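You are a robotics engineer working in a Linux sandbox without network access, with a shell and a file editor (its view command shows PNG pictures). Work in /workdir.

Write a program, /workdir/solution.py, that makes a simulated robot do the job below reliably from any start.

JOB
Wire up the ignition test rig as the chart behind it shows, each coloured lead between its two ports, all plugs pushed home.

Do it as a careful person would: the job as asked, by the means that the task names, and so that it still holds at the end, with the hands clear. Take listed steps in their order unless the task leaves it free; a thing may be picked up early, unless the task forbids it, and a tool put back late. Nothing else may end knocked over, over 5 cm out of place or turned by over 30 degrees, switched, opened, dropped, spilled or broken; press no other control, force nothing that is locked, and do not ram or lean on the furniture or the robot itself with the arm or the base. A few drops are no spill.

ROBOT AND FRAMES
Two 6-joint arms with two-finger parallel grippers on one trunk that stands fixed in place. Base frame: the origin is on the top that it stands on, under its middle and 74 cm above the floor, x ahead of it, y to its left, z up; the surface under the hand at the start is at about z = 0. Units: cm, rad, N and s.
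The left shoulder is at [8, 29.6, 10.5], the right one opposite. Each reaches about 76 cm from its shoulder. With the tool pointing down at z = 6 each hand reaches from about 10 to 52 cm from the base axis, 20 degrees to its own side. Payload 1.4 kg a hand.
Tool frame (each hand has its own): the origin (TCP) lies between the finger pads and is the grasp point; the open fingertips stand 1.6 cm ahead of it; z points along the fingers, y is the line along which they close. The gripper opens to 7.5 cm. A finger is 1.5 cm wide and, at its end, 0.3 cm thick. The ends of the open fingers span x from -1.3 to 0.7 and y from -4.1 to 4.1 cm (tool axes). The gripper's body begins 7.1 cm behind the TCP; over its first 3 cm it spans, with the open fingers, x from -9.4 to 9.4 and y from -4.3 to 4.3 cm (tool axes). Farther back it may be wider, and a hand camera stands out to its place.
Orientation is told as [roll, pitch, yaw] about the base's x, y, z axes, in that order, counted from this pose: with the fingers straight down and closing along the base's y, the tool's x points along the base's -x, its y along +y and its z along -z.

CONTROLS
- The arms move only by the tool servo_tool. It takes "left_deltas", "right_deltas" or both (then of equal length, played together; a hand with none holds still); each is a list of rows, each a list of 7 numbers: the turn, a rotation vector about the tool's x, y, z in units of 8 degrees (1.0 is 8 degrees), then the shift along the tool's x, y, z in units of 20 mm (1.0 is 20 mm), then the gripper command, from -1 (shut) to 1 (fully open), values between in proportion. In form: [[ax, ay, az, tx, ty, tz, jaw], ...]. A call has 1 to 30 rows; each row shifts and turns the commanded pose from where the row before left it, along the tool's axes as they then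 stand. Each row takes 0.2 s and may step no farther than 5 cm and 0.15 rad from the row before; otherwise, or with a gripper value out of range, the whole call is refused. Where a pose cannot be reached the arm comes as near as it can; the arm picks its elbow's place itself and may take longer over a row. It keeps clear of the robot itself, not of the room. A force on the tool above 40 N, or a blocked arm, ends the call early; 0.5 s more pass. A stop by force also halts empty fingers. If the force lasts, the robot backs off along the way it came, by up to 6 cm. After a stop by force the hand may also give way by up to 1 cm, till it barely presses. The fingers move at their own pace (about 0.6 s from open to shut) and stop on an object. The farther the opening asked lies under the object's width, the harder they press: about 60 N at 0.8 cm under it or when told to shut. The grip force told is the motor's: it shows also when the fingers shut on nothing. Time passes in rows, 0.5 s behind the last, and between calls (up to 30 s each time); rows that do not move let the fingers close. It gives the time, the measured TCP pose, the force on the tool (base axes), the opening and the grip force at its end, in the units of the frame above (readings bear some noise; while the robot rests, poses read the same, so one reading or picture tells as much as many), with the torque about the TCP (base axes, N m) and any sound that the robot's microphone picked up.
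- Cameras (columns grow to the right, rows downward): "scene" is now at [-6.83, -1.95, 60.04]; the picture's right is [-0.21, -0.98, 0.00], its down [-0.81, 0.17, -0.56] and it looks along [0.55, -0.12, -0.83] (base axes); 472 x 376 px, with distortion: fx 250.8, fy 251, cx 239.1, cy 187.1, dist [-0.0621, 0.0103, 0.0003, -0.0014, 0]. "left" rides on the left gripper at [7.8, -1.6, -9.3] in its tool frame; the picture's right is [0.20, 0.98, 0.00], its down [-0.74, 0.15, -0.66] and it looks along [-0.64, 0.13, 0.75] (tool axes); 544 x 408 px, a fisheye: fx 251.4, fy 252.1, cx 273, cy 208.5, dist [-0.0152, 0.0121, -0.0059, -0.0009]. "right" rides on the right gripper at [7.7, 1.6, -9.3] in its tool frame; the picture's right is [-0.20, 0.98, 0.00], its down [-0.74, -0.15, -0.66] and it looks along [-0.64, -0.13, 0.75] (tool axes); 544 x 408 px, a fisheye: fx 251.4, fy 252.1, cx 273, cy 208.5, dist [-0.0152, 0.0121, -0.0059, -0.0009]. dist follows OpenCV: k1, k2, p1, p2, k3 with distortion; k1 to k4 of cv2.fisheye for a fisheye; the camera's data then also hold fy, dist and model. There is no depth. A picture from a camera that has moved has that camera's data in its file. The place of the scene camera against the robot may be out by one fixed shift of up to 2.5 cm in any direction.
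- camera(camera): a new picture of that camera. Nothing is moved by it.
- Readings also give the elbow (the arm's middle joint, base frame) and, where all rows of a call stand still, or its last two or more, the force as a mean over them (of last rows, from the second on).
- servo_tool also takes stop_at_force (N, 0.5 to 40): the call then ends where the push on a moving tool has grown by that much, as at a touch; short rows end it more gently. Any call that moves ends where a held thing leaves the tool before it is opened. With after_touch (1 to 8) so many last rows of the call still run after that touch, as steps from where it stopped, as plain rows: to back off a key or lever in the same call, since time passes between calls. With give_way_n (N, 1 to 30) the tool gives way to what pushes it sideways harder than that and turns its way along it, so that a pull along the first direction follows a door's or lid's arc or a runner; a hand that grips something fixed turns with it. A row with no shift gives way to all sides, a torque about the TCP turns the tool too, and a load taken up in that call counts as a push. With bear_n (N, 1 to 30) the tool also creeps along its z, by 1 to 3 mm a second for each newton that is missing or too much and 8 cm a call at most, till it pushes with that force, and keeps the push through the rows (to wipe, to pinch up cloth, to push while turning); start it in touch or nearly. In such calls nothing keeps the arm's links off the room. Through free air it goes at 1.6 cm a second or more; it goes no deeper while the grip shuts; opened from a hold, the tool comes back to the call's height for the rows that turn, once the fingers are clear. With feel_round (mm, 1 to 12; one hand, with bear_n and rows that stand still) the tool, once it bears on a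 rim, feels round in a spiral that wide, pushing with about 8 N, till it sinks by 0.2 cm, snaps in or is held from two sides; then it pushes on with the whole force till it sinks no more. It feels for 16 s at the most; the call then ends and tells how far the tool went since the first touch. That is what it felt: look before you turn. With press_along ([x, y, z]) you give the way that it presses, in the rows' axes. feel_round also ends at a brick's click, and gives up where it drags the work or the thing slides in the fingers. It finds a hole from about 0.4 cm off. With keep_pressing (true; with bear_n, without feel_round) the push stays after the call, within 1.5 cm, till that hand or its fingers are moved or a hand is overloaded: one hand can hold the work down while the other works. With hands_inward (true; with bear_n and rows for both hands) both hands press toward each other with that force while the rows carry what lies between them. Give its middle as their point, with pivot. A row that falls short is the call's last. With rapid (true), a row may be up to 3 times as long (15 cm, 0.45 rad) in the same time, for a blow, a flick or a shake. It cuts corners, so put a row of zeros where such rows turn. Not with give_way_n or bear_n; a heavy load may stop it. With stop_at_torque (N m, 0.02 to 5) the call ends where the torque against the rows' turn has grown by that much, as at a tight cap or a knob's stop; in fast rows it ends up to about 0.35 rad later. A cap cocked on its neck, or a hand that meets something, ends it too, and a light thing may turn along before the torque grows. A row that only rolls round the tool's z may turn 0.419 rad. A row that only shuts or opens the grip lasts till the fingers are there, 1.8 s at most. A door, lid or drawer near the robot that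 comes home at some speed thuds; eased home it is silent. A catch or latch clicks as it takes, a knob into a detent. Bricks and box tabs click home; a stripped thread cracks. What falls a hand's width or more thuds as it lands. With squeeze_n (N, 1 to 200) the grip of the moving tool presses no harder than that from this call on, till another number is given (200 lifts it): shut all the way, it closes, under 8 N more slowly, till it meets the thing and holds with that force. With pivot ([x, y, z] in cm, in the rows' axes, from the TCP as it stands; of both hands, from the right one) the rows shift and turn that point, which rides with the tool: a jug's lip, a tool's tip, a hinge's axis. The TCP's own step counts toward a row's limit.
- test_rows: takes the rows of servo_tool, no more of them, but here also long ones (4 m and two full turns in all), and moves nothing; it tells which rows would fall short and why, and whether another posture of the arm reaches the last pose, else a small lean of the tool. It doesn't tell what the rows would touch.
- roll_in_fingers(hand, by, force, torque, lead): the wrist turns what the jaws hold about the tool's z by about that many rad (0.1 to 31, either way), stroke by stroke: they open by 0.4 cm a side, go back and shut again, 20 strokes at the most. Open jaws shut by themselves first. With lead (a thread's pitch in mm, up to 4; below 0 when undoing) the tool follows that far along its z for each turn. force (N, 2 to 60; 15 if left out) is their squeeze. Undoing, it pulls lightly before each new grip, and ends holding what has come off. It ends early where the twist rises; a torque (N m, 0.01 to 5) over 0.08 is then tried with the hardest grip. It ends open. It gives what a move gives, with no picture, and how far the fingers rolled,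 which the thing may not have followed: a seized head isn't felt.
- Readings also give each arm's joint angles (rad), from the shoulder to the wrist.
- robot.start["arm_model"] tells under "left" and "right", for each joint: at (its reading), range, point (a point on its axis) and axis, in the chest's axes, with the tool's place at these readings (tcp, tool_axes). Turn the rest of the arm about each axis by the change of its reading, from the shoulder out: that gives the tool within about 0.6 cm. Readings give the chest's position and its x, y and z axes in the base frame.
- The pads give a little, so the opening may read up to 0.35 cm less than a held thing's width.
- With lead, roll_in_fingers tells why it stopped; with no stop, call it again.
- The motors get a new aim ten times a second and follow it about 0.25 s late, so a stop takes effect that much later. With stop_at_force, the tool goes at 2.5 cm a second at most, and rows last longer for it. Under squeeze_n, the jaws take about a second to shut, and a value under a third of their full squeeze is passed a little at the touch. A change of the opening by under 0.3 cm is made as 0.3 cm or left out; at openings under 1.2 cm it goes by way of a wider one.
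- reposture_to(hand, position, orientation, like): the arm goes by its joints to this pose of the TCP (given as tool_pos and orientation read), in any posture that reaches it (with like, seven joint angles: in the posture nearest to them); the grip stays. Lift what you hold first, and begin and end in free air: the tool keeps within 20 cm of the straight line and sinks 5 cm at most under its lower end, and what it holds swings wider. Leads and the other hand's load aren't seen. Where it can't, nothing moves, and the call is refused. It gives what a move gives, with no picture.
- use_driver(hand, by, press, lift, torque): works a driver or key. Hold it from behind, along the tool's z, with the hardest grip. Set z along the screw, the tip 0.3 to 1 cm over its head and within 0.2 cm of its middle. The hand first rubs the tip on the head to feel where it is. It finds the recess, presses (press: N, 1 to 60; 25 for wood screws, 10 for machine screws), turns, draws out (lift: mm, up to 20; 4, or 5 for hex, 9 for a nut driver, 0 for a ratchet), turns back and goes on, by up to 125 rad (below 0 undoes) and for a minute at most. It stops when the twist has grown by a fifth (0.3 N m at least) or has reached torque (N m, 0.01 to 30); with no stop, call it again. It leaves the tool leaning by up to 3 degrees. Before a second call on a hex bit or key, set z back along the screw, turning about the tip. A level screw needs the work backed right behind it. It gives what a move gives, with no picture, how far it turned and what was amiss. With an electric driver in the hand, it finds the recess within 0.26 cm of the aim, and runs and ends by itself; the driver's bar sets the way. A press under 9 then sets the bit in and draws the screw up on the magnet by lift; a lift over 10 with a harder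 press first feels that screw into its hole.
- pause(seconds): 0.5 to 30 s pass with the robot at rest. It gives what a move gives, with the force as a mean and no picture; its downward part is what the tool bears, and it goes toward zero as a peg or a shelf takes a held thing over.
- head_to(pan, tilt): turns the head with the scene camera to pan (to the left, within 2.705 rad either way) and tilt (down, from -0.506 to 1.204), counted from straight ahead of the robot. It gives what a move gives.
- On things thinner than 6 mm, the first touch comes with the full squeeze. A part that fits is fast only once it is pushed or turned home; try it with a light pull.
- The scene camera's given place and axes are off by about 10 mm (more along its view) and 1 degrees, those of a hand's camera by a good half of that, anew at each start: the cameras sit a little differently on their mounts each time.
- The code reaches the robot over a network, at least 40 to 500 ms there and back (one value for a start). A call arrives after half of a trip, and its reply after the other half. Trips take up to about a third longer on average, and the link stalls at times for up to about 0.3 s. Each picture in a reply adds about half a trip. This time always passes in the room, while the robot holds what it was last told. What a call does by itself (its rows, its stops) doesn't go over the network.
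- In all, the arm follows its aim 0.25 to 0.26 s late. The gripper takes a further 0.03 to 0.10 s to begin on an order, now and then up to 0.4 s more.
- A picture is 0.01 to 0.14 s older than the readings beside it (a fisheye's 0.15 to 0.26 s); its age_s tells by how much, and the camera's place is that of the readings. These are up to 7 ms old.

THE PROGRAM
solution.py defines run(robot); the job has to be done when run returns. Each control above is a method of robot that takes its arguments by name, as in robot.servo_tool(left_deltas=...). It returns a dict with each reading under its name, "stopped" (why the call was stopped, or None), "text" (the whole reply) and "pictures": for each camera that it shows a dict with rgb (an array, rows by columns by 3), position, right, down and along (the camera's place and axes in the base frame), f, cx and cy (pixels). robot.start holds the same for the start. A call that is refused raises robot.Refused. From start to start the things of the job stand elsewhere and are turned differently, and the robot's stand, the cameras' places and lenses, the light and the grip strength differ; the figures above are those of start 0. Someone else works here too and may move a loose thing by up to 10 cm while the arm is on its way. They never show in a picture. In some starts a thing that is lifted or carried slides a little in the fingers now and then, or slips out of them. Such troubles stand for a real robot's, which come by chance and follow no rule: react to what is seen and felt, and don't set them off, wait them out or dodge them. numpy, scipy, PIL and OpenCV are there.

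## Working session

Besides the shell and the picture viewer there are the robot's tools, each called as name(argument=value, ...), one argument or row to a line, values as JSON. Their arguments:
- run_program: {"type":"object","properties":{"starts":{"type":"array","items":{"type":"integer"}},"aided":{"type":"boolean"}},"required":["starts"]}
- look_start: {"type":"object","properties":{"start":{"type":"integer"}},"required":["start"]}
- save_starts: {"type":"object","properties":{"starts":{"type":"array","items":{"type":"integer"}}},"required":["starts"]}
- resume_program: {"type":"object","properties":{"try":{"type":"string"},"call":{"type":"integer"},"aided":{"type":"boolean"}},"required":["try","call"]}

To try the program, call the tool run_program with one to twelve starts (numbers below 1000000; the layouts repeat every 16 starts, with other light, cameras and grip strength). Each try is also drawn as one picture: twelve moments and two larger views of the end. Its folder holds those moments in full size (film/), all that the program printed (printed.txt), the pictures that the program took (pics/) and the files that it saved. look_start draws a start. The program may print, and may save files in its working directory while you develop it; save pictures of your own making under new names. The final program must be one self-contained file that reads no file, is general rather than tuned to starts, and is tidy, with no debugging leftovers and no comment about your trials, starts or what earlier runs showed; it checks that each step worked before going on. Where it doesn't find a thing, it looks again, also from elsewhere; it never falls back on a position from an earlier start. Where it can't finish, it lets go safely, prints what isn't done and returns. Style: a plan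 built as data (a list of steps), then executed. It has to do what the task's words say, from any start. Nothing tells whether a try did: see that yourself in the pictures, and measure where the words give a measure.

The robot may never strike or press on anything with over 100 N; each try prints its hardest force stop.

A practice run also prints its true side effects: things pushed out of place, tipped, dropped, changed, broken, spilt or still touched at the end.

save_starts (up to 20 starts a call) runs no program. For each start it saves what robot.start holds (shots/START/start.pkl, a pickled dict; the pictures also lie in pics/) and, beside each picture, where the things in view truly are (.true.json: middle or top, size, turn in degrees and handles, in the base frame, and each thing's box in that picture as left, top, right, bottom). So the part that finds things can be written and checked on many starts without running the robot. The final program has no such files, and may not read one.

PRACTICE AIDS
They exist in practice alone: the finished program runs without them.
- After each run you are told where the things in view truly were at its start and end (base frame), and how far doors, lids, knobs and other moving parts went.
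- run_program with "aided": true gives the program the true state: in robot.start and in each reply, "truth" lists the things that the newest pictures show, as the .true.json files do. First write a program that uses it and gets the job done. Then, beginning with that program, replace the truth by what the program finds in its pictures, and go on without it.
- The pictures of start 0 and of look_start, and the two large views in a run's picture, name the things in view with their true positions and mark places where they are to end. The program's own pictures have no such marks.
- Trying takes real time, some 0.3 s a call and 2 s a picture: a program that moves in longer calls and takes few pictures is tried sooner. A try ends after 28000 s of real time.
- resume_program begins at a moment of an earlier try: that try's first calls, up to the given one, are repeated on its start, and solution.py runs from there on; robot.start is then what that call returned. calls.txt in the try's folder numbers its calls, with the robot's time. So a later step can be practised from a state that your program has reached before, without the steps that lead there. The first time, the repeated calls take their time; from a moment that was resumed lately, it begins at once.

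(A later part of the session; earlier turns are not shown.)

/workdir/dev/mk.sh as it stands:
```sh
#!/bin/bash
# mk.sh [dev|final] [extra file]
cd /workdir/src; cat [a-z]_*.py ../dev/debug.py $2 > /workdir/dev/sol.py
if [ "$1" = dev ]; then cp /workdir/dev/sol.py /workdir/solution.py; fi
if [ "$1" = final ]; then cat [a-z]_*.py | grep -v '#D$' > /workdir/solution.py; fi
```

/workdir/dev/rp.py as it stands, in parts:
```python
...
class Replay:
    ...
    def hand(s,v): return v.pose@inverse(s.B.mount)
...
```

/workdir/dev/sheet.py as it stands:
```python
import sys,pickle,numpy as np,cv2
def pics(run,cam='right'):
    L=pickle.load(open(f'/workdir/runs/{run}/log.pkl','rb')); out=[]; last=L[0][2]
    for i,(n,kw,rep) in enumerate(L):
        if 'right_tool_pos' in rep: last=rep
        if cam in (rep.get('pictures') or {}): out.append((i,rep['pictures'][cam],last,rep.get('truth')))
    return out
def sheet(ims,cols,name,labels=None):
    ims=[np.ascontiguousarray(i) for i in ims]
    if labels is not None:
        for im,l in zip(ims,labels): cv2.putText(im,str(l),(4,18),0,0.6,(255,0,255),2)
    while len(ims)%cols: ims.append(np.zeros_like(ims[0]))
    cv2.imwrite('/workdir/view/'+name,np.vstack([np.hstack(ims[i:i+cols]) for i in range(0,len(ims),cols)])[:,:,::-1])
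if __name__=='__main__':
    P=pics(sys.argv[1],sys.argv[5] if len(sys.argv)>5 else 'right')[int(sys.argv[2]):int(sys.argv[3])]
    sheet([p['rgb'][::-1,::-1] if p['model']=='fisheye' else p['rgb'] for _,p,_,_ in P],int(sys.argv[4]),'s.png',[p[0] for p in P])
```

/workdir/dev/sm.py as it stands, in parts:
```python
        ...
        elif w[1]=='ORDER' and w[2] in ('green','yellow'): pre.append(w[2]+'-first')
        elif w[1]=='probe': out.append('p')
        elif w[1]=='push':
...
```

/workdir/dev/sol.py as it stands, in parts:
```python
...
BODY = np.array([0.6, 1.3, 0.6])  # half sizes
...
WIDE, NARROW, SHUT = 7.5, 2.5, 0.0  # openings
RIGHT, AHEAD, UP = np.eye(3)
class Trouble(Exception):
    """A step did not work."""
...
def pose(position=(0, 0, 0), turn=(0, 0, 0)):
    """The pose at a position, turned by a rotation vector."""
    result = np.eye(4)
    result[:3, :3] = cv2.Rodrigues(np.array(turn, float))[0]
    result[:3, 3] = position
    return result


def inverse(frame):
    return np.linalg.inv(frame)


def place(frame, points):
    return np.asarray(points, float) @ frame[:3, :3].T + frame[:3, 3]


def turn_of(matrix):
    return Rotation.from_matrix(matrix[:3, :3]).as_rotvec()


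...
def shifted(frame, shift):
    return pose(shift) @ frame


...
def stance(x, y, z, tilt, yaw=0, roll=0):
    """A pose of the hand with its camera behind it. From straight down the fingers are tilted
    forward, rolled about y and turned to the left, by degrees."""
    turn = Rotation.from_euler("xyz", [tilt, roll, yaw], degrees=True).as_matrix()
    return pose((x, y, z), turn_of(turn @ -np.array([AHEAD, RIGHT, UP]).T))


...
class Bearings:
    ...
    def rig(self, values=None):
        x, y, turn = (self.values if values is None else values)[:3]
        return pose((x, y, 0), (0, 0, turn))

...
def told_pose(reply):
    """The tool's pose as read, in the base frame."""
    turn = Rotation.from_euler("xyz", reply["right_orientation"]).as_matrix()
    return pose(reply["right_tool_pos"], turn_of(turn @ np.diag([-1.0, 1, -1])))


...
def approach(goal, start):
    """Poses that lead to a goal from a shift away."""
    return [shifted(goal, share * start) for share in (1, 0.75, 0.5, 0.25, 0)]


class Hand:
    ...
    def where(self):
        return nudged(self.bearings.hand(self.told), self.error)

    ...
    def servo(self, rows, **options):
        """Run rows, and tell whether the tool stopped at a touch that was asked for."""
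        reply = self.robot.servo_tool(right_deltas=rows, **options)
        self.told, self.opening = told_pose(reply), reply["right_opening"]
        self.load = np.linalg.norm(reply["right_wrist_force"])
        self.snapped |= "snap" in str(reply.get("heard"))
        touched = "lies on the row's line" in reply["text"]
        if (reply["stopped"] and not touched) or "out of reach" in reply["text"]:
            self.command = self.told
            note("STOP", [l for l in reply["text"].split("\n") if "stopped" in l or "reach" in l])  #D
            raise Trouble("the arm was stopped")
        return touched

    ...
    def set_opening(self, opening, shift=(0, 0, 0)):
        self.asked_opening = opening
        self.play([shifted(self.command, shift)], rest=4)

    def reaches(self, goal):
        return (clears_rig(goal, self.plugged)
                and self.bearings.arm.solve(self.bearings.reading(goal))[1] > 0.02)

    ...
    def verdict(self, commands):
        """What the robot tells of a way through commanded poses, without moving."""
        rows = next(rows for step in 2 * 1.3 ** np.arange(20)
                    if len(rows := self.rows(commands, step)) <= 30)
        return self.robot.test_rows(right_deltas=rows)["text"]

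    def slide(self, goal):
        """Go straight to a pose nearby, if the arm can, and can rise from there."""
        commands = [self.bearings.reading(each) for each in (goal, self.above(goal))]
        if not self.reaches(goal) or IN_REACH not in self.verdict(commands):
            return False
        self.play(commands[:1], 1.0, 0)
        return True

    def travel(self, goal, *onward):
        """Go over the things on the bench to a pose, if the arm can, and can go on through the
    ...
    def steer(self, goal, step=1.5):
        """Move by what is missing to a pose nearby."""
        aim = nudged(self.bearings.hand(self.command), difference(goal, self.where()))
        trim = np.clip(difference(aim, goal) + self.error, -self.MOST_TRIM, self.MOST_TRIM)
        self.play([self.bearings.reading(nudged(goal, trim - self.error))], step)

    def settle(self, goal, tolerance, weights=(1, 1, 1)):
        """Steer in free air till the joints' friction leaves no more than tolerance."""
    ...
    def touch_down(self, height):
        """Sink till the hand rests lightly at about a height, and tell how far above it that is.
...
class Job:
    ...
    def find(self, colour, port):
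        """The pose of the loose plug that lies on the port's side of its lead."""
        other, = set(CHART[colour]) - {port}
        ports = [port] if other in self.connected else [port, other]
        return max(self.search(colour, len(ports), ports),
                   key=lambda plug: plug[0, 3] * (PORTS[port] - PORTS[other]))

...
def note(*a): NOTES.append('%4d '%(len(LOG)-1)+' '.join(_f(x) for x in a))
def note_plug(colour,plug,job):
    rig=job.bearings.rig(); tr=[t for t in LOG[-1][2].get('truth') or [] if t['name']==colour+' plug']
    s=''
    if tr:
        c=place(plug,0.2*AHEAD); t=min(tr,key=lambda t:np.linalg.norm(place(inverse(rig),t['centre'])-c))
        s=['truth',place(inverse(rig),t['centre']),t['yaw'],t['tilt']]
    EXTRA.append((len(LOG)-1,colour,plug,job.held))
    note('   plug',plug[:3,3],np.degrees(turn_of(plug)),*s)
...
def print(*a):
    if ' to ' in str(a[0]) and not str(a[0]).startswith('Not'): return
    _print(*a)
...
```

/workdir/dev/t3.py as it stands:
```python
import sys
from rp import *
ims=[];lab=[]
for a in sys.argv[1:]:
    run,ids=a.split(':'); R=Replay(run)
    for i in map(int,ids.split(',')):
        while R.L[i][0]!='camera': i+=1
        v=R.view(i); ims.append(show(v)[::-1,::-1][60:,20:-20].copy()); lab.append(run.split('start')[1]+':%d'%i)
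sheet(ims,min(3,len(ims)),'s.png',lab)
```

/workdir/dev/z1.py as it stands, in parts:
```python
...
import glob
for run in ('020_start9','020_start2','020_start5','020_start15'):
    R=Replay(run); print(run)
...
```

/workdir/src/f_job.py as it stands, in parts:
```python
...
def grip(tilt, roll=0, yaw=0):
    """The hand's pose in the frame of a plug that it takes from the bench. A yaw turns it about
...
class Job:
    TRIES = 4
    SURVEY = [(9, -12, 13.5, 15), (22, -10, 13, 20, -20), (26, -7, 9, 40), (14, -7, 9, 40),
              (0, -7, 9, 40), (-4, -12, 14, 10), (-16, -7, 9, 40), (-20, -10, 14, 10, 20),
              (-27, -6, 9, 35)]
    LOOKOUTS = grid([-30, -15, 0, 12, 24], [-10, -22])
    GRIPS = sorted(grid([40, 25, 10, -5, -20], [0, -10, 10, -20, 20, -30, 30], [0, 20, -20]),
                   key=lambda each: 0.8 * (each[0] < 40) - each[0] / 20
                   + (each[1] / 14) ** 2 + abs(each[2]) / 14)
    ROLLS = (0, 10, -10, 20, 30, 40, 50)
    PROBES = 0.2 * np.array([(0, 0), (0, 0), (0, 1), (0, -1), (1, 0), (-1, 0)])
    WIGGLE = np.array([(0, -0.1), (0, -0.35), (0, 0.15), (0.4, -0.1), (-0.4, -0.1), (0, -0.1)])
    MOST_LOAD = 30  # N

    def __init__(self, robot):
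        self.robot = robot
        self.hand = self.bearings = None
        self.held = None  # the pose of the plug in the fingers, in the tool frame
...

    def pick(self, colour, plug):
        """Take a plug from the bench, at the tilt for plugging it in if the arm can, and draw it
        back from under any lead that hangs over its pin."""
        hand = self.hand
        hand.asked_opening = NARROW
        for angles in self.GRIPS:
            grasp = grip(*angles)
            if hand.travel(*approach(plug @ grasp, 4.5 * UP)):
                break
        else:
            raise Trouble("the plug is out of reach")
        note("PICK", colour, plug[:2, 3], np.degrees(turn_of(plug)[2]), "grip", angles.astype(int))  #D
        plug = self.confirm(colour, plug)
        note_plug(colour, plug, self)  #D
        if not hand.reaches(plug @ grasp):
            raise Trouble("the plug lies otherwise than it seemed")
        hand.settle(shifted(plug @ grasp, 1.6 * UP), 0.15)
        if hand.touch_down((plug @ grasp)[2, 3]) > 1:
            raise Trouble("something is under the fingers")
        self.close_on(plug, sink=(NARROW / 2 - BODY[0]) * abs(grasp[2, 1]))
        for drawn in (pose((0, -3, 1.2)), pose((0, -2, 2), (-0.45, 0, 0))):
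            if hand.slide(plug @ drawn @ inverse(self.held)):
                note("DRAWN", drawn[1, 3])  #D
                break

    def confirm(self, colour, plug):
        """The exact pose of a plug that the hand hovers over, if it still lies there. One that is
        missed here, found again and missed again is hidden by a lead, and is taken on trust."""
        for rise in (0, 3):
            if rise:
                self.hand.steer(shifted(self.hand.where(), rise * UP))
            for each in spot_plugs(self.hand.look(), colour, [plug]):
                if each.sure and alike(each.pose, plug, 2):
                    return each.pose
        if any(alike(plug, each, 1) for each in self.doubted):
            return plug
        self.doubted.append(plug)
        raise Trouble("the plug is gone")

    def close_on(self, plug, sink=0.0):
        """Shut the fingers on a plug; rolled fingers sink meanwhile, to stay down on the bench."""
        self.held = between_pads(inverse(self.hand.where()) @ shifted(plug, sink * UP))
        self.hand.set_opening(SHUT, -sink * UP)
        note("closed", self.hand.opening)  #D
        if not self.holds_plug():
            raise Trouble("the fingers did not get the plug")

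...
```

```bash
cd /workdir/dev; python3 - <<'E'
from rp import *
R=Replay('020_start9')
print([l for l in R.notes if l.split() and 585<int(l.split()[0])<648 and 'cand' not in l])
for i in range(586,647):
    n,kw,rep=R.L[i]
    if n=='servo_tool': cmd=told_pose(rep); print(i,R.B.hand(cmd)[:3,3]); continue
    if n!='test_rows': continue
    f=cmd.copy()
    for r in kw['right_deltas']: f=f@pose(np.array(r[3:6])*2,np.radians(8)*np.array(r[:3]))
    h=R.B.hand(f); e=Rotation.from_matrix(h[:3,:3]@np.linalg.inv(stance(0,0,0,0)[:3,:3])).as_euler('xyz',degrees=True)
    t=rep['text']; 
    if i%2==1 or i<598: print(i,len(kw['right_deltas']),h[:3,3].round(1),e.round(0),t[t.find('row'):][:130].replace('the arm would meet the robot\'s',''))
E
```

```text
[' 586    look 3 [-0.03 -0.06 -0.11] [-0.17 0.05 0.05]', ' 647 PICK yellow [-32.63 -13.13] 15.10 grip [-20   0 -20]']Traceback (most recent call last):
  File "<stdin>", line 8, in <module>
NameError: name 'cmd' is not defined. Did you forget to import 'cmd'?
```

```bash
cd /workdir/dev; python3 - <<'E'
from rp import *
R=Replay('020_start9')
for i in range(578,647):
    n,kw,rep=R.L[i]
    if n=='servo_tool': cmd=told_pose(rep); print(i,R.B.hand(cmd)[:3,3]); continue
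    if n!='test_rows' or i<586: continue
    f=cmd.copy()
    for r in kw['right_deltas']: f=f@pose(np.array(r[3:6])*2,np.radians(8)*np.array(r[:3]))
    h=R.B.hand(f); e=Rotation.from_matrix(h[:3,:3]@np.linalg.inv(stance(0,0,0,0)[:3,:3])).as_euler('xyz',degrees=True)
    t=rep['text']; 
    if i%2==1: print(i,len(kw['right_deltas']),h[:3,3].round(1),e.round(0),t[t.find('row'):][:130].replace('the arm would meet the robot\'s',''))
E
```

```text
579 [-4.11 -6.06 11.06]
582 [-31.17  -6.59  10.64]
585 [-30.3  -10.27  11.4 ]
587 21 [-31.8 -15.    2.3] [40. -1. 16.] row 12, 13, 14, 15, 16, 17 (row 12:  body; short by 1.6 cm and 0.0 rad; no clear posture reaches the
589 21 [-31.5 -15.    2.5] [40.  9. 16.] row 12, 13, 14, 15, 16, 17 (row 12:  body; short by 0.5 cm and 0.0 rad; no clear posture reaches the
591 20 [-32.  -15.1   2.3] [40. -1. -4.] row 10, 11, 12, 13, 14, 15, 16 (row 10:  body; short by 0.6 cm and 0.0 rad; no clear posture reaches
593 24 [-31.8 -15.1   2.5] [ 39. -11.  36.] row 15, 16, 17, 18, 19, 20 (row 15:  body; short by 1.4 cm and 0.0 rad; no clear posture reaches the
595 23 [-31.4 -14.8   2.5] [39.  9. 36.] row 15, 16, 17, 18, 19 (row 15:  body; short by 0.9 cm and 0.0 rad; no clear posture reaches the las
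597 22 [-32.3 -15.2   2.7] [ 40. -21.  16.] row 10, 11, 12, 13, 14, 15, 16, 17, 18 (row 10:  body; short by 0.5 cm and 0.07 rad; no clear postur
599 18 [-32.2 -14.7   2.6] [ 25. -11.  16.] row 8, 9, 10, 11, 12, 13, 14 (row 8:  body; short by 1.0 cm and 0.0 rad; no clear posture reaches th
601 16 [-32.  -14.2   2.4] [10. -1. 16.] row 7, 8, 9, 10, 11, 12 (row 7:  body; short by 1.6 cm and 0.0 rad; no clear posture reaches the las
603 16 [-31.7 -14.1   2.6] [10.  9. 16.] row 7, 8, 9, 10, 11, 12 (row 7:  body; short by 0.5 cm and 0.0 rad; no clear posture reaches the las
605 17 [-32.  -14.6   2.4] [25. -1. -4.] row 8, 9, 10, 11, 12, 13 (row 8:  body; short by 0.8 cm and 0.0 rad; no clear posture reaches the la
607 25 [-32.  -15.3   2.7] [ 39. -21.  36.] row 15, 16, 17, 18, 19, 20, 21 (row 15:  body; short by 1.5 cm and 0.0 rad; no clear posture reaches
609 23 [-31.2 -14.6   2.7] [39. 19. 36.] row 16, 17, 18, 19 (row 16:  body; short by 1.1 cm and 0.0 rad; no clear posture reaches the last po
611 22 [-32.1 -14.8   2.6] [ 24. -11.  36.] row 12, 13, 14, 15, 16, 17, 18 (row 12:  body; short by 0.5 cm and 0.0 rad; no clear posture reaches
613 21 [-31.6 -14.4   2.6] [24.  9. 36.] row 13, 14, 15, 16, 17 (row 13:  body; short by 1.1 cm and 0.0 rad; no clear posture reaches the las
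615 17 [-32.4 -13.9   2.5] [ -5. -11.  16.] row 7, 8, 9, 10, 11, 12, 13 (row 7:  body; short by 0.4 cm and 0.0 rad; no clear posture reaches the
617 19 [-32.5 -14.8   2.8] [ 25. -21.  16.] row 8, 9, 10, 11, 12, 13, 14, 15 (row 8:  body; short by 0.5 cm and 0.087 rad; no clear posture reac
619 20 [-32.1 -14.2   2.4] [ 9. -1. 36.] row 11, 12, 13, 14, 15, 16 (row 11:  body; short by 1.5 cm and 0.0 rad; no clear posture reaches the
621 19 [-32.2 -13.4   2.1] [-20.  -1.  16.] row 9, 10, 11, 15 (row 9:  body; short by 0.3 cm and 0.0 rad; no clear posture reaches the last pose
623 15 [-32.2 -14.2   2.6] [ 10. -11.  -4.] row 6, 7, 8, 9, 10, 11 (row 6:  body; short by 0.4 cm and 0.0 rad; no clear posture reaches the last
625 16 [-31.7 -14.2   2.6] [10.  9. -4.] row 10, 11, 12 (row 10:  body; short by 1.1 cm and 0.0 rad; no clear posture reaches the last pose f
627 19 [-32.  -13.4   2.3] [-20.   9.  16.] row 10, 11, 12, 13, 14, 15 (row 10:  body; short by 1.1 cm and 0.0 rad; no clear posture reaches the
629 18 [-31.5 -14.1   2.8] [10. 19. 16.] row 10, 11, 12, 13, 14 (row 10:  body; short by 0.6 cm and 0.0 rad; no clear posture reaches the las
631 15 [-31.9 -13.8   2.3] [-5. -1. -4.] row 11 (row 11:  body; short by 1.3 cm and 0.0 rad; no clear posture reaches the last pose from here
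633 22 [-31.1 -14.8   2.8] [40. 29. 16.] row 16, 17, 18 (row 16:  body; short by 1.1 cm and 0.0 rad; no clear posture reaches the last pose f
635 16 [-32.2 -13.8   2.5] [ -5. -11.  -4.] row 10, 11, 12 (row 10:  body; short by 1.0 cm and 0.0 rad; no clear posture reaches the last pose f
637 16 [-31.6 -13.8   2.5] [-5.  9. -4.] row 12 (row 12:  body; short by 0.8 cm and 0.0 rad; another posture of the arm reaches the last pose
639 22 [-32.3 -14.9   2.8] [ 24. -21.  36.] row 12, 13, 14, 15, 16, 17, 18 (row 12:  body; short by 1.4 cm and 0.0 rad; no clear posture reaches
641 22 [-31.4 -14.3   2.8] [24. 19. 36.] row 15, 16, 17, 18 (row 15:  body; short by 1.2 cm and 0.0 rad; no clear posture reaches the last po
643 18 [-32.6 -14.    2.7] [ -5. -21.  16.] row 8, 9, 10, 11, 12, 13, 14 (row 8:  body; short by 1.0 cm and 0.0 rad; no clear posture reaches th
645 22 [-32.5 -13.6   2.1] [-21.  -1.  36.] row 12, 13, 14, 15, 16, 17, 18 (row 12:  body; short by 0.8 cm and 0.0 rad; no clear posture reaches
```

```bash
cd /workdir/dev; python3 - <<'E'
p='/workdir/src/f_job.py'; s=open(p).read()
old=s[s.index('    def pick(self'):s.index('    def confirm(self')]
new='''    def pick(self, colour, plug):
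        """Take a plug from the bench, at the tilt for plugging it in if the arm can, and draw it
        back from under any lead that hangs over its pin."""
        hand = self.hand
        hand.set_opening(NARROW)
        for angles in self.GRIPS:
            grasp = grip(*angles)
            if hand.travel(*approach(plug @ grasp, 4.5 * UP)):
                break
        else:
            raise Trouble("the plug is out of reach")
        note("PICK", colour, plug[:2, 3], np.degrees(turn_of(plug)[2]), "grip", angles.astype(int))  #D
        plug = self.straddle(colour, plug, grasp)
        self.close_on(plug, sink=(hand.asked_opening / 2 - BODY[0]) * abs(grasp[2, 1]))
        for drawn in (pose((0, -3, 1.2)), pose((0, -2, 2), (-0.45, 0, 0))):
            if hand.slide(plug @ drawn @ inverse(self.held)):
                note("DRAWN", drawn[1, 3])  #D
                break

    def straddle(self, colour, plug, grasp):
        """Set the fingers down on both sides of a plug, and give its pose. If one of them lands on
        something, try farther along the plug or with another opening."""
        hand = self.hand
        for along, opening in self.STRADDLES:
            plug = self.confirm(colour, plug)
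            note_plug(colour, plug, self)  #D
            goal = plug @ shifted(grasp, along * AHEAD)
            if not hand.reaches(goal):
                raise Trouble("the plug lies otherwise than it seemed")
            hand.asked_opening = opening
            hand.settle(shifted(goal, 1.6 * UP), 0.15)
            if hand.touch_down(goal[2, 3]) < 1:
                return plug
            note("BLOCKED", along, opening)  #D
            hand.steer(shifted(hand.where(), 3.2 * UP))
        raise Trouble("something is under the fingers")

'''
s=s.replace(old,new)
s=s.replace('''    ROLLS = (0, 10''','''    STRADDLES = [(0, NARROW), (0.6, 2.1), (0, 3.5), (1.2, 2.1), (-0.6, 2.1)]
    ROLLS = (0, 10''')
open(p,'w').write(s)
p='sm.py'; s=open(p).read()
s=s.replace("        elif w[1]=='probe'","        elif w[1]=='BLOCKED': out.append('blocked')\n        elif w[1]=='probe'")
open(p,'w').write(s)
E
./mk.sh; awk '$1>=208 && $1<=262' ../runs/020_start4/notes.txt | grep -v "settle\|cand" | cut -c1-170
```

```text
 208 PICK green [26.52 -18.86] -11.63 grip [40  0  0]
 209    look 5 [0.17 -0.55 0.07] [0.10 0.31 -0.28]
 209    plug [26.77 -19.17 0.60] [0.00 0.00 -10.58] truth [25.92 -19.02 0.60] -55.00 90
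 212       touch 4 0.70 stopped in row 7 (
 213       touch 8 0.35 stopped in row 6 (
 215 closed 1.09
 217 DRAWN -3.00
 219 CARRY 0
 220    look 3 [-0.10 0.04 -0.02] [0.00 0.09 0.12]
 220    match green level 0.31 coarse [-0.04 0.14] [-1.14 0.02] like 1.12
 220    moved 4.09 -1.14
 220    plug [31.29 -5.50 5.05] [1.11 0.38 -0.01] truth [30.74 -5.59 5.00] -45.00 90
 220 probe 0.00 0.00
 221    held 39.03 -0.14 -0.44
 224    look 2 [0.05 -0.03 -0.07] [-0.10 0.03 -0.08]
 224    match green level 0.31 coarse [-0.01 -0.11] [-3.35 0.02] like 1.25
 224    moved 0.07 1.79
 224    plug [29.74 -3.49 4.18] [-0.16 -0.05 -0.49] truth [29.12 -3.68 4.10] -46.00 89
 224    held 39.03 -0.14 -0.44
 231    look 2 [-0.06 0.01 -0.01] [-0.01 0.07 0.06]
 231    match green level 0.28 coarse [-0.01 -0.12] [-3.74 0.00] like 1.17
 231    moved 0.26 1.91
 231    plug [29.60 -3.06 4.40] [0.22 0.05 -0.13] truth [29.05 -3.18 4.30] -45.00 89
 238       in 0.20 [-0.02 0.07 0.01] [0.12 -0.01 0.17]
 239       in 0.60 [-0.03 -0.24 -0.05] [-0.68 -0.02 -0.39]
 240    push 4 False [-0.13 -0.99 -0.05] [-0.34 0.10 0.01] 1.09 [-7.70 0.30 -1.50]
 241    push 8 False [-0.24 -0.83 -0.11] [-0.74 0.02 0.28] 1.09 [-9.70 -4.10 -0.10]
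 242    look 2 [0.23 -0.11 -0.17] [-0.23 0.02 -0.30]
 242    match green level 0.32 coarse [-0.01 -0.11] [-1.73 0.00] like 1.16
 242    moved 0.40 1.65
 242    plug [29.60 -2.23 3.89] [-0.96 0.05 -0.03] truth [28.98 -2.69 3.90] -45.00 88
 243    push 11 False [-0.07 -0.82 -0.33] [-1.22 -0.78 0.01] 1.09 [-11.70 -7.30 0.10]
 244    push 14 False [-0.21 -0.68 -0.17] [-1.50 -0.68 0.19] 1.09 [-5.20 -12.20 2.80]
 245    push 17 False [-0.28 -0.58 -0.22] [-1.62 -0.77 0.24] 1.09 [-16.20 -10.80 1.50]
 246    push 20 False [-0.34 -0.43 -0.21] [-1.79 -0.77 0.35] 1.09 [-18.80 -14.40 2.60]
 247    push 23 False [-0.38 -0.33 -0.17] [-2.07 -0.53 0.41] 1.09 [-20.10 -17.40 3.90]
 248    push 26 False [-0.50 -0.21 -0.18] [-2.42 -1.07 0.39] 1.09 [-22.70 -18.10 3.70]
 249    push 29 False [-0.52 -0.09 -0.17] [-2.76 -0.74 0.41] 1.09 [-25.10 -21.20 6.00]
 250    push 0 False [0.07 -1.06 -0.37] [-2.95 0.26 -1.03] 1.09 [-5.50 -0.60 -1.50]
 252 LAY 30.50 -7.00 39.03
 253    look 3 [-0.06 0.01 -0.02] [-0.01 0.16 0.05]
 255       touch 4 1.24 stopped in row 2 (
 256       touch 8 1.24 stopped in row 2 (
 257       touch 12 0.12 stopped in row 9 (
```

```bash
cd /workdir/dev; ./mk.sh dev
```

```text
(no output)
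```

run_program(
  starts=[9,12,13,18,19,23,25,27,30],
  aided=true,
)

```text
start 9: the program ran to its end; ended at 966 s after 595 calls; force stops 0; side effects: none; picture: runs/022_start9/film.png
truly, at the start (base frame, cm): red lead middle [13.9, -13.1, 0.3]; red plug middle [13.1, -3.2, 0.6], turned -49.0 degrees; red plug middle [23.7, -15.2, 0.6], turned -48.0 degrees; yellow lead middle [14.8, -17.4, 0.2]; yellow plug middle [9.0, -1.3, 0.6], turned -38.0 degrees; yellow plug middle [31.8, -19.2, 0.6], turned -38.0 degrees; green lead middle [38.0, -40.4, 0.2]; green plug middle [26.1, -27.5, 0.6], turned -8.0 degrees; green plug middle [53.6, -34.2, 0.6], turned -12.0 degrees; white lead middle [42.6, -42.0, 0.4]; white plug middle [41.5, -31.4, 0.6], turned -42.0 degrees; white plug middle [52.2, -44.7, 0.6], turned -51.0 degrees
truly, at the end (base frame, cm): red lead middle [20.4, -5.7, 3.3]; red plug middle [21.5, 3.1, 4.2], turned -46.0 degrees; red plug middle [29.3, -4.7, 4.2], turned -45.0 degrees; yellow lead middle [21.7, -10.3, 1.8]; yellow plug middle [18.7, 5.9, 4.2], turned -45.0 degrees; yellow plug middle [37.9, -13.3, 4.2], turned -45.0 degrees; green lead middle [45.3, -34.6, 1.9]; green plug middle [43.3, -18.7, 4.2], turned -45.0 degrees; green plug middle [61.4, -36.8, 4.2], turned -47.0 degrees; white lead middle [54.6, -35.0, 4.2]; white plug middle [50.9, -26.3, 4.2], turned -43.0 degrees; white plug middle [58.6, -34.0, 4.2], turned -44.0 degrees
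All leads are connected.
calls 596 pics 114 clock 965.6 real 1219 troubles 2

start 12: the program ran to its end; ended at 720 s after 516 calls; force stops 0; side effects: none; picture: runs/022_start12/film.png
truly, at the start (base frame, cm): red lead middle [18.2, -20.5, 0.4]; red plug middle [23.1, -11.8, 0.6], turned -83.0 degrees; red plug middle [25.0, -27.5, 0.6], turned -81.0 degrees; yellow lead middle [18.9, -18.4, 0.2]; yellow plug middle [12.1, -2.3, 0.6], turned -31.0 degrees; yellow plug middle [35.9, -18.7, 0.6], turned -35.0 degrees; green lead middle [37.3, -41.6, 0.2]; green plug middle [35.3, -24.6, 0.6], turned -51.0 degrees; green plug middle [53.5, -47.2, 0.6], turned -51.0 degrees; white lead middle [41.8, -39.9, 0.3]; white plug middle [38.0, -30.7, 0.6], turned -31.0 degrees; white plug middle [51.7, -38.9, 0.6], turned -31.0 degrees
truly, at the end (base frame, cm): red lead middle [20.4, -5.7, 3.4]; red plug middle [21.5, 3.1, 4.2], turned -46.0 degrees; red plug middle [29.3, -4.7, 4.2], turned -45.0 degrees; yellow lead middle [21.7, -10.4, 1.8]; yellow plug middle [18.7, 5.9, 4.2], turned -44.0 degrees; yellow plug middle [37.9, -13.3, 4.2], turned -45.0 degrees; green lead middle [45.5, -34.6, 1.8]; green plug middle [43.3, -18.7, 4.2], turned -45.0 degrees; green plug middle [61.4, -36.9, 4.2], turned -45.0 degrees; white lead middle [49.8, -35.1, 3.4]; white plug middle [50.8, -26.2, 4.2], turned -45.0 degrees; white plug middle [58.6, -34.0, 4.2], turned -44.0 degrees
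All leads are connected.
calls 517 pics 100 clock 720.5 real 964 troubles 0

start 13: the program ran to its end; ended at 820 s after 586 calls; force stops 0; side effects: none; picture: runs/022_start13/film.png
truly, at the start (base frame, cm): red lead middle [19.2, -21.5, 0.3]; red plug middle [17.7, -11.6, 0.6], turned -45.0 degrees; red plug middle [29.4, -23.4, 0.6], turned -51.0 degrees; yellow lead middle [18.7, -13.3, 0.2]; yellow plug middle [14.4, 3.3, 0.6], turned -43.0 degrees; yellow plug middle [35.5, -16.6, 0.6], turned -44.0 degrees; green lead middle [45.2, -41.8, 0.2]; green plug middle [42.4, -25.0, 0.6], turned -49.0 degrees; white lead middle [39.0, -32.4, 0.4]; white plug middle [38.2, -22.6, 0.6], turned -50.0 degrees; white plug middle [48.8, -34.5, 0.6], turned -49.0 degrees
truly, at the end (base frame, cm): red lead middle [20.4, -5.7, 3.4]; red plug middle [21.5, 3.1, 4.2], turned -45.0 degrees; red plug middle [29.3, -4.7, 4.2], turned -45.0 degrees; yellow lead middle [21.7, -10.3, 1.8]; yellow plug middle [18.7, 5.9, 4.2], turned -45.0 degrees; yellow plug middle [37.9, -13.3, 4.2], turned -45.0 degrees; green lead middle [45.5, -34.6, 1.9]; green plug middle [43.3, -18.7, 4.2], turned -45.0 degrees; green plug middle [61.4, -36.8, 4.2], turned -45.0 degrees; white lead middle [49.9, -35.2, 3.1]; white plug middle [50.8, -26.2, 4.2], turned -45.0 degrees; white plug middle [58.6, -34.0, 4.2], turned -45.0 degrees
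All leads are connected.
calls 587 pics 111 clock 820.0 real 1071 troubles 3

start 18: the program ran to its end; ended at 874 s after 542 calls; force stops 0; side effects: none; picture: runs/022_start18/film.png
truly, at the start (base frame, cm): red lead middle [18.3, -11.2, 0.3]; red plug middle [14.6, -1.9, 0.6], turned -32.0 degrees; red plug middle [28.3, -10.3, 0.6], turned -32.0 degrees; yellow lead middle [13.5, -17.6, 0.2]; yellow plug middle [9.7, -0.9, 0.6], turned -45.0 degrees; yellow plug middle [30.1, -21.5, 0.6], turned -45.0 degrees; green lead middle [43.2, -45.1, 0.2]; green plug middle [38.5, -28.6, 0.6], turned -42.0 degrees; white lead middle [44.4, -33.1, 0.8]; white plug middle [42.9, -23.1, 0.6], turned -46.0 degrees; white plug middle [54.0, -34.6, 0.6], turned -46.0 degrees
truly, at the end (base frame, cm): red lead middle [20.5, -5.7, 3.1]; red plug middle [21.5, 3.1, 4.2], turned -45.0 degrees; red plug middle [29.3, -4.7, 4.2], turned -44.0 degrees; yellow lead middle [21.7, -10.3, 1.8]; yellow plug middle [18.7, 5.9, 4.2], turned -45.0 degrees; yellow plug middle [37.9, -13.3, 4.2], turned -45.0 degrees; green lead middle [45.5, -34.6, 1.9]; green plug middle [43.3, -18.7, 4.2], turned -45.0 degrees; green plug middle [61.4, -36.9, 4.2], turned -45.0 degrees; white lead middle [50.0, -35.3, 4.3]; white plug middle [50.8, -26.2, 4.2], turned -45.0 degrees; white plug middle [58.6, -34.0, 4.2], turned -44.0 degrees
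All leads are connected.
calls 543 pics 99 clock 874.2 real 1044 troubles 1

start 19: the program ran to its end; ended at 689 s after 469 calls; force stops 0; side effects: none; picture: runs/022_start19/film.png
truly, at the start (base frame, cm): red lead middle [18.2, -11.8, 0.3]; red plug middle [20.4, -2.0, 0.6], turned -66.0 degrees; red plug middle [26.9, -16.6, 0.6], turned -66.0 degrees; yellow lead middle [16.0, -15.7, 0.2]; yellow plug middle [12.8, 1.1, 0.6], turned -47.0 degrees; yellow plug middle [32.6, -20.1, 0.6], turned -47.0 degrees; green lead middle [41.6, -38.4, 0.2]; green plug middle [37.9, -21.7, 0.6], turned -45.0 degrees; green plug middle [58.3, -42.4, 0.6], turned -45.0 degrees; white lead middle [45.1, -40.0, 0.3]; white plug middle [40.8, -31.0, 0.6], turned -28.0 degrees; white plug middle [54.9, -38.5, 0.6], turned -28.0 degrees
truly, at the end (base frame, cm): red lead middle [20.4, -5.7, 3.3]; red plug middle [21.5, 3.1, 4.2], turned -46.0 degrees; red plug middle [29.2, -4.7, 4.2], turned -45.0 degrees; yellow lead middle [21.7, -10.2, 1.8]; yellow plug middle [18.7, 5.9, 4.2], turned -45.0 degrees; yellow plug middle [37.9, -13.3, 4.2], turned -45.0 degrees; green lead middle [45.4, -34.6, 1.9]; green plug middle [43.3, -18.7, 4.2], turned -45.0 degrees; green plug middle [61.4, -36.8, 4.2], turned -45.0 degrees; white lead middle [49.8, -35.1, 3.3]; white plug middle [50.8, -26.2, 4.2], turned -45.0 degrees; white plug middle [58.6, -34.0, 4.2], turned -44.0 degrees
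All leads are connected.
calls 470 pics 96 clock 688.6 real 863 troubles 0

start 23: the program ran to its end; ended at 686 s after 488 calls; force stops 0; side effects: none; picture: runs/022_start23/film.png
truly, at the start (base frame, cm): red lead middle [22.9, -18.7, 0.3]; red plug middle [22.4, -8.6, 0.6], turned -49.0 degrees; red plug middle [32.4, -20.9, 0.6], turned -47.0 degrees; yellow lead middle [16.0, -10.0, 0.3]; yellow plug middle [12.1, 6.6, 0.6], turned -45.0 degrees; yellow plug middle [32.8, -13.4, 0.6], turned -45.0 degrees; green lead middle [39.8, -47.5, 0.2]; green plug middle [30.7, -33.1, 0.6], turned -26.0 degrees; white lead middle [42.1, -37.5, 0.3]; white plug middle [42.1, -27.6, 0.6], turned -53.0 degrees; white plug middle [51.7, -40.4, 0.6], turned -53.0 degrees
truly, at the end (base frame, cm): red lead middle [20.4, -5.7, 3.3]; red plug middle [21.5, 3.1, 4.2], turned -46.0 degrees; red plug middle [29.3, -4.7, 4.2], turned -45.0 degrees; yellow lead middle [21.7, -10.3, 1.8]; yellow plug middle [18.7, 5.9, 4.2], turned -45.0 degrees; yellow plug middle [37.9, -13.3, 4.2], turned -45.0 degrees; green lead middle [45.5, -34.6, 1.9]; green plug middle [43.3, -18.7, 4.2], turned -45.0 degrees; green plug middle [61.4, -36.9, 4.2], turned -45.0 degrees; white lead middle [49.8, -35.1, 3.3]; white plug middle [50.8, -26.2, 4.2], turned -45.0 degrees; white plug middle [58.6, -34.0, 4.2], turned -44.0 degrees
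All leads are connected.
calls 489 pics 101 clock 686.0 real 877 troubles 0

start 25: the program ran to its end; ended at 728 s after 555 calls; force stops 0; side effects: none; picture: runs/022_start25/film.png
truly, at the start (base frame, cm): red lead middle [13.9, -13.1, 0.3]; red plug middle [13.1, -3.2, 0.6], turned -49.0 degrees; red plug middle [23.7, -15.2, 0.6], turned -48.0 degrees; yellow lead middle [14.8, -17.4, 0.2]; yellow plug middle [9.0, -1.3, 0.6], turned -38.0 degrees; yellow plug middle [31.8, -19.2, 0.6], turned -38.0 degrees; green lead middle [38.0, -40.4, 0.2]; green plug middle [26.1, -27.5, 0.6], turned -8.0 degrees; green plug middle [53.6, -34.2, 0.6], turned -12.0 degrees; white lead middle [42.6, -42.0, 0.4]; white plug middle [41.5, -31.4, 0.6], turned -42.0 degrees; white plug middle [52.2, -44.7, 0.6], turned -51.0 degrees
truly, at the end (base frame, cm): red lead middle [20.4, -5.7, 3.3]; red plug middle [21.5, 3.1, 4.2], turned -46.0 degrees; red plug middle [29.3, -4.7, 4.2], turned -45.0 degrees; yellow lead middle [21.7, -10.3, 1.8]; yellow plug middle [18.7, 5.9, 4.2], turned -45.0 degrees; yellow plug middle [37.9, -13.3, 4.2], turned -45.0 degrees; green lead middle [45.3, -34.6, 1.9]; green plug middle [43.3, -18.7, 4.2], turned -45.0 degrees; green plug middle [61.4, -36.8, 4.2], turned -47.0 degrees; white lead middle [54.6, -35.0, 4.1]; white plug middle [50.9, -26.3, 4.2], turned -43.0 degrees; white plug middle [58.6, -34.1, 4.2], turned -44.0 degrees
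All leads are connected.
calls 556 pics 109 clock 727.6 real 1021 troubles 1

start 27: the program ran to its end; ended at 704 s after 474 calls; force stops 0; side effects: none; picture: runs/022_start27/film.png
truly, at the start (base frame, cm): red lead middle [21.1, -14.5, 0.3]; red plug middle [17.5, -5.2, 0.6], turned -32.0 degrees; red plug middle [31.1, -13.7, 0.6], turned -32.0 degrees; yellow lead middle [17.9, -15.1, 0.2]; yellow plug middle [13.4, 1.4, 0.6], turned -43.0 degrees; yellow plug middle [34.6, -18.4, 0.6], turned -43.0 degrees; green lead middle [45.1, -45.5, 0.2]; green plug middle [38.3, -29.8, 0.6], turned -35.0 degrees; white lead middle [47.7, -40.2, 0.3]; white plug middle [44.3, -30.9, 0.6], turned -34.0 degrees; white plug middle [57.6, -39.7, 0.6], turned -34.0 degrees
truly, at the end (base frame, cm): red lead middle [20.4, -5.7, 3.4]; red plug middle [21.5, 3.1, 4.2], turned -46.0 degrees; red plug middle [29.3, -4.7, 4.2], turned -45.0 degrees; yellow lead middle [21.7, -10.3, 1.8]; yellow plug middle [18.7, 5.9, 4.2], turned -45.0 degrees; yellow plug middle [37.9, -13.3, 4.2], turned -45.0 degrees; green lead middle [45.5, -34.6, 1.8]; green plug middle [43.3, -18.7, 4.2], turned -45.0 degrees; green plug middle [61.4, -36.9, 4.2], turned -45.0 degrees; white lead middle [49.8, -35.1, 3.4]; white plug middle [50.8, -26.2, 4.2], turned -45.0 degrees; white plug middle [58.6, -34.0, 4.2], turned -44.0 degrees
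All leads are connected.
calls 475 pics 95 clock 704.0 real 890 troubles 0

start 30: the program ran to its end; ended at 1165 s after 865 calls; force stops 0; side effects: none; picture: runs/022_start30/film.png
truly, at the start (base frame, cm): red lead middle [17.0, -20.0, 0.4]; red plug middle [21.3, -11.0, 0.6], turned -79.0 degrees; red plug middle [24.4, -26.7, 0.6], turned -79.0 degrees; yellow lead middle [18.4, -15.5, 0.2]; yellow plug middle [12.4, 0.6, 0.6], turned -38.0 degrees; yellow plug middle [35.4, -17.2, 0.6], turned -38.0 degrees; green lead middle [40.1, -42.9, 0.2]; green plug middle [37.2, -26.0, 0.6], turned -48.0 degrees; green plug middle [56.6, -47.6, 0.6], turned -48.0 degrees; white lead middle [50.7, -39.5, 0.3]; white plug middle [49.1, -29.6, 0.6], turned -45.0 degrees; white plug middle [60.5, -40.8, 0.6], turned -45.0 degrees
truly, at the end (base frame, cm): red lead middle [20.5, -5.7, 3.2]; red plug middle [21.5, 3.1, 4.2], turned -46.0 degrees; red plug middle [29.3, -4.7, 4.2], turned -44.0 degrees; yellow lead middle [23.7, -5.5, 1.8]; yellow plug middle [18.7, 5.9, 4.2], turned -45.0 degrees; yellow plug middle [40.0, -16.0, 0.8], turned -46.0 degrees; green lead middle [45.4, -34.6, 1.9]; green plug middle [43.3, -18.7, 4.2], turned -45.0 degrees; green plug middle [61.4, -36.8, 4.2], turned -46.0 degrees; white lead middle [49.8, -35.1, 3.3]; white plug middle [50.8, -26.2, 4.2], turned -45.0 degrees; white plug middle [58.6, -34.0, 4.2], turned -44.0 degrees
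Not connected: yellow to UNIT FEED
calls 866 pics 228 clock 1164.8 real 1376 troubles 12
```

```bash
cd /workdir/dev; cp -r ../src /tmp/src_022; python3 sm.py '022_*' | grep -v "^   \w:\w* gap=-\?0.[01][0-9] *$"
```

```text
022_start9 clean: 14/-0.06 14/0.00 14/-0.12 17/-0.05 20/-0.00 23/-0.07
   r:BATT @264 pick(-28 -11 -5) p !277:the plug has slid in the fingers lay(-26.00,-7.00) @295 pick(-25 -6 -2) p snap17 gap=-0.03 
   y:OUT @462 pick(-32 -13 15 grip 40 10 20) p !477:the plug has slid in the fingers lay(-30.00,-8.50) @500 pick(-29 -7 -0) p snap14 gap=-0.07 
022_start12 clean: 14/0.00 11/-0.01 11/-0.07 17/0.02 14/-0.06 20/-0.06 17/0.06
   g:COIL @142 pick(2 -11 -6) p p p snap23 gap=0.01 
022_start13 clean: 11/-0.05 20/-0.02 14/-0.10 14/-0.04 17/-0.05
   w:PLUG @81 pick(7 -7 26) blocked !98:the port is out of reach lay(14.50,-7.00) @116 pick(11 -6 -3) blocked !133:the port is out of reach lay(14.50,-7.00) @151 pick(11 -5 -3) blocked p !173:the plug has slid in the fingers lay(14.50,-7.00) @191 pick(11 -5 -6) p snap11 gap=0.01 
   r:BATT @347 pick(-19 -14 -0 grip 40 0 -20) p snap14 gap=-0.05 
   y:OUT @494 pick(-32 -6 1 grip 40 0 20) p snap17 gap=-0.14 
022_start18 clean: 11/-0.03 11/-0.01 17/-0.05 11/-0.05 14/-0.02 14/0.02 20/-0.09
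   y:OUT @404 pick(-32 -12 13 grip 40 20 20) !415:the plug has to be taken anew lay(-29.00,-8.50) @449 pick(-28 -8 -2) p snap17 gap=-0.14 
022_start19 clean: 14/-0.07 14/-0.01 17/-0.03 11/-0.11 20/-0.01 14/0.08 20/-0.06
   y:OUT @338 pick(-32 -8 -4 grip 40 0 20) p snap17 gap=-0.06 
022_start23 yellow-first clean: 11/-0.03 11/0.02 20/-0.02 17/-0.05 14/-0.03 20/-0.05 20/0.02
   g:UNIT @152 pick(32 -10 18 grip 40 -10 0) p snap11 gap=-0.05 
022_start25 clean: 11/-0.06 14/-0.00 14/-0.13 17/-0.05 17/-0.08 14/-0.00 20/-0.09
   y:OUT @429 pick(-32 -13 15 grip 40 10 20) p !443:the plug has slid in the fingers lay(-30.00,-8.50) @468 pick(-29 -7 -0) p snap17 gap=-0.05 
022_start27 clean: 11/-0.03 14/0.00 17/-0.01 14/0.01 17/-0.01 17/-0.09 14/0.01
   g:UNIT @147 pick(36 -7 9 grip 40 -10 -20) p snap11 gap=-0.08 
022_start30 clean: 14/-0.05 14/-0.00 20/-0.02 11/-0.10 14/-0.03 20/0.02 11/-0.04
   y:FEED @457 pick(-1 -1 -99 grip 25 20 20) !460:the plug is gone !494:no plug is seen @530 pick(-1 -1 -104 grip 25 20 20) !538:the plug has to be taken anew !575:the plug is out of reach 
   y:FEED !633:the plug is out of reach !667:the plug is out of reach !701:the plug is out of reach !735:the plug is out of reach 
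   y:FEED !794:the plug is out of reach @806 pick(-0 -2 -101 grip 40 20 20) !807:the plug lies otherwise than it seemed @821 pick(-0 -2 -102 grip 25 20 20) !822:the plug lies otherwise than it seemed !858:the plug is out of reach
```

View /workdir/runs/022_start30/film.png

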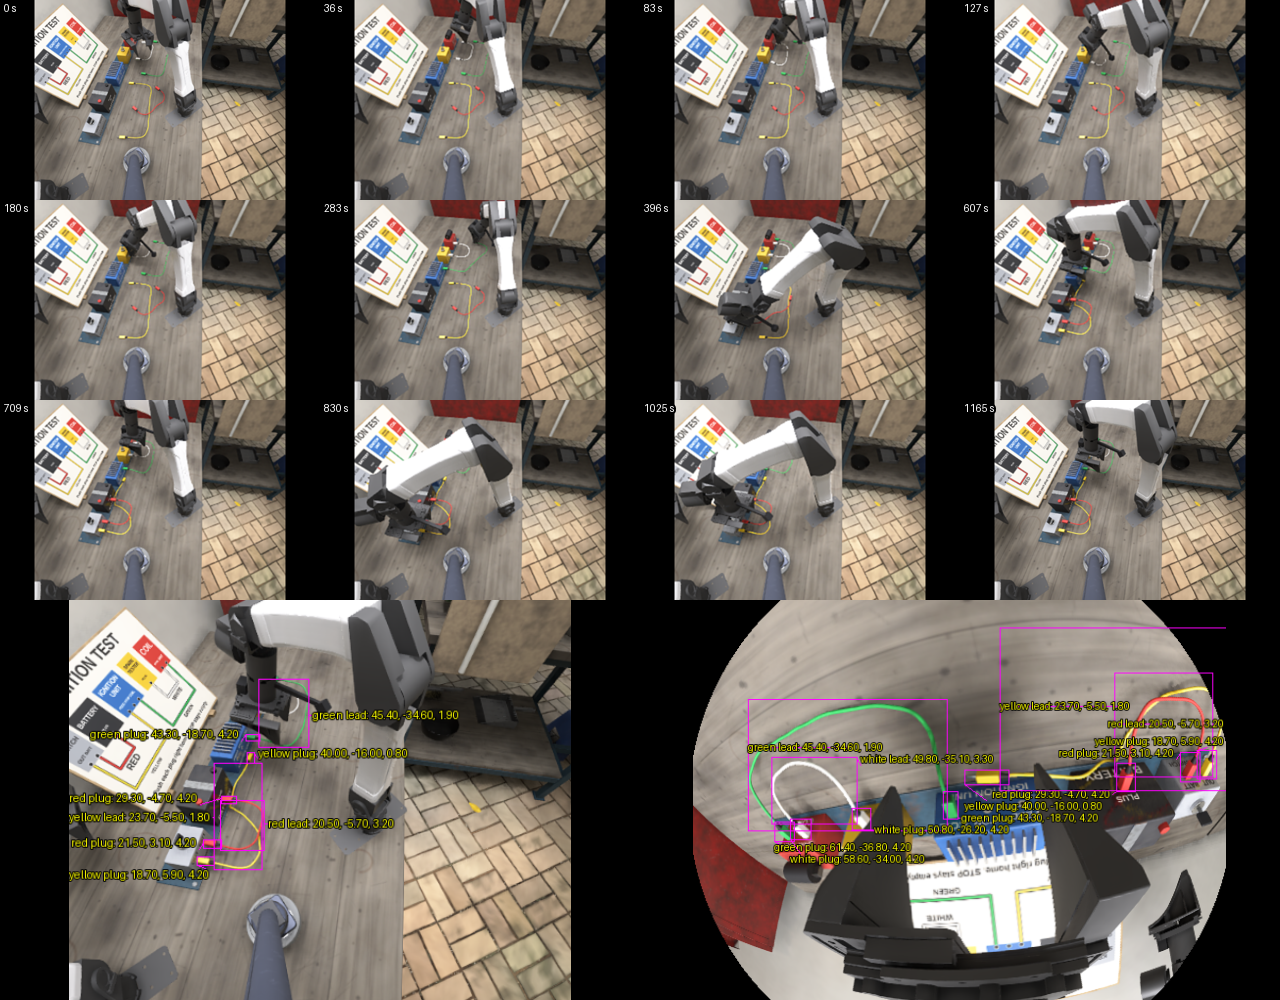

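```bash
cd /workdir/dev; python3 sm.py 022_start30 >/dev/null; grep "PICK\|ORDER\|hinders\|LAY\|DRAWN" ../runs/022_start30/notes.txt | sed -n 8,30p | cut -c1-120; python3 - <<'E'
from rp import *
R=Replay('022_start30'); rig=R.B.rig(); last=None
for i in range(250,580):
    n,kw,rep=R.L[i]
    if n!='camera': continue
    s=' '.join('(%.0f,%.0f,%.0f|%.0f)'%(*place(inverse(rig),t['centre']),t['yaw']+45) for t in rep['truth'] if t['name']=='yellow plug')
    if s!=last and s: print(i,s)
    last=s
E
python3 t3.py 022_start30:395,450,458,531,537 022_start13:82,89,97,117
```

```text
 157 DRAWN -3.00
 197 PICK green [33.41 -12.31] -17.27 grip [40  0  0]
 205 DRAWN -3.00
 237    hinders yellow red -1 0
 237 ORDER red yellow
 246 PICK red [-17.30 -11.29] -34.16 grip [40  0  0]
 253 DRAWN -3.00
 287 PICK red [-10.23 -17.77] -88.86 grip [40  0  0]
 297 DRAWN -3.00
 390 PICK yellow [-32.23 -9.08] 26.23 grip [40  0  0]
 397 DRAWN -3.00
 457 PICK yellow [-1.44 -1.86] -99.99 grip [25 20 20]
 530 PICK yellow [-1.45 -1.95] -104.43 grip [25 20 20]
 578 ORDER white green
 590 ORDER red yellow
 738 ORDER white green
 750 ORDER red yellow
 806 PICK yellow [-0.48 -2.32] -101.08 grip [40 20 20]
 821 PICK yellow [-0.44 -2.32] -102.98 grip [25 20 20]
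256 (-32,-9,1|7) (-3,-6,1|7)
259 (-32,-9,1|7) (-3,-6,1|8)
300 (-33,-9,1|24) (-1,-1,1|-5)
303 (-33,-9,1|20) (-2,-1,1|-13)
306 (-33,-9,1|19) (-2,-1,1|-13)
312 (-33,-9,1|21) (-2,-1,1|-11)
324 (-33,-9,1|27) (-2,-1,1|-5)
400 (-30,-5,5|0) (-2,-1,1|-4)
404 (-32,-4,4|0) (-2,-1,1|-4)
406 (-32,-3,4|0) (-2,-1,1|-4)
412 (-32,-2,4|-1) (-2,-1,1|-4)
421 (-32,-1,4|0) (-2,-1,1|-4)
544 (-32,-1,4|0) (-1,-2,1|-1)
```

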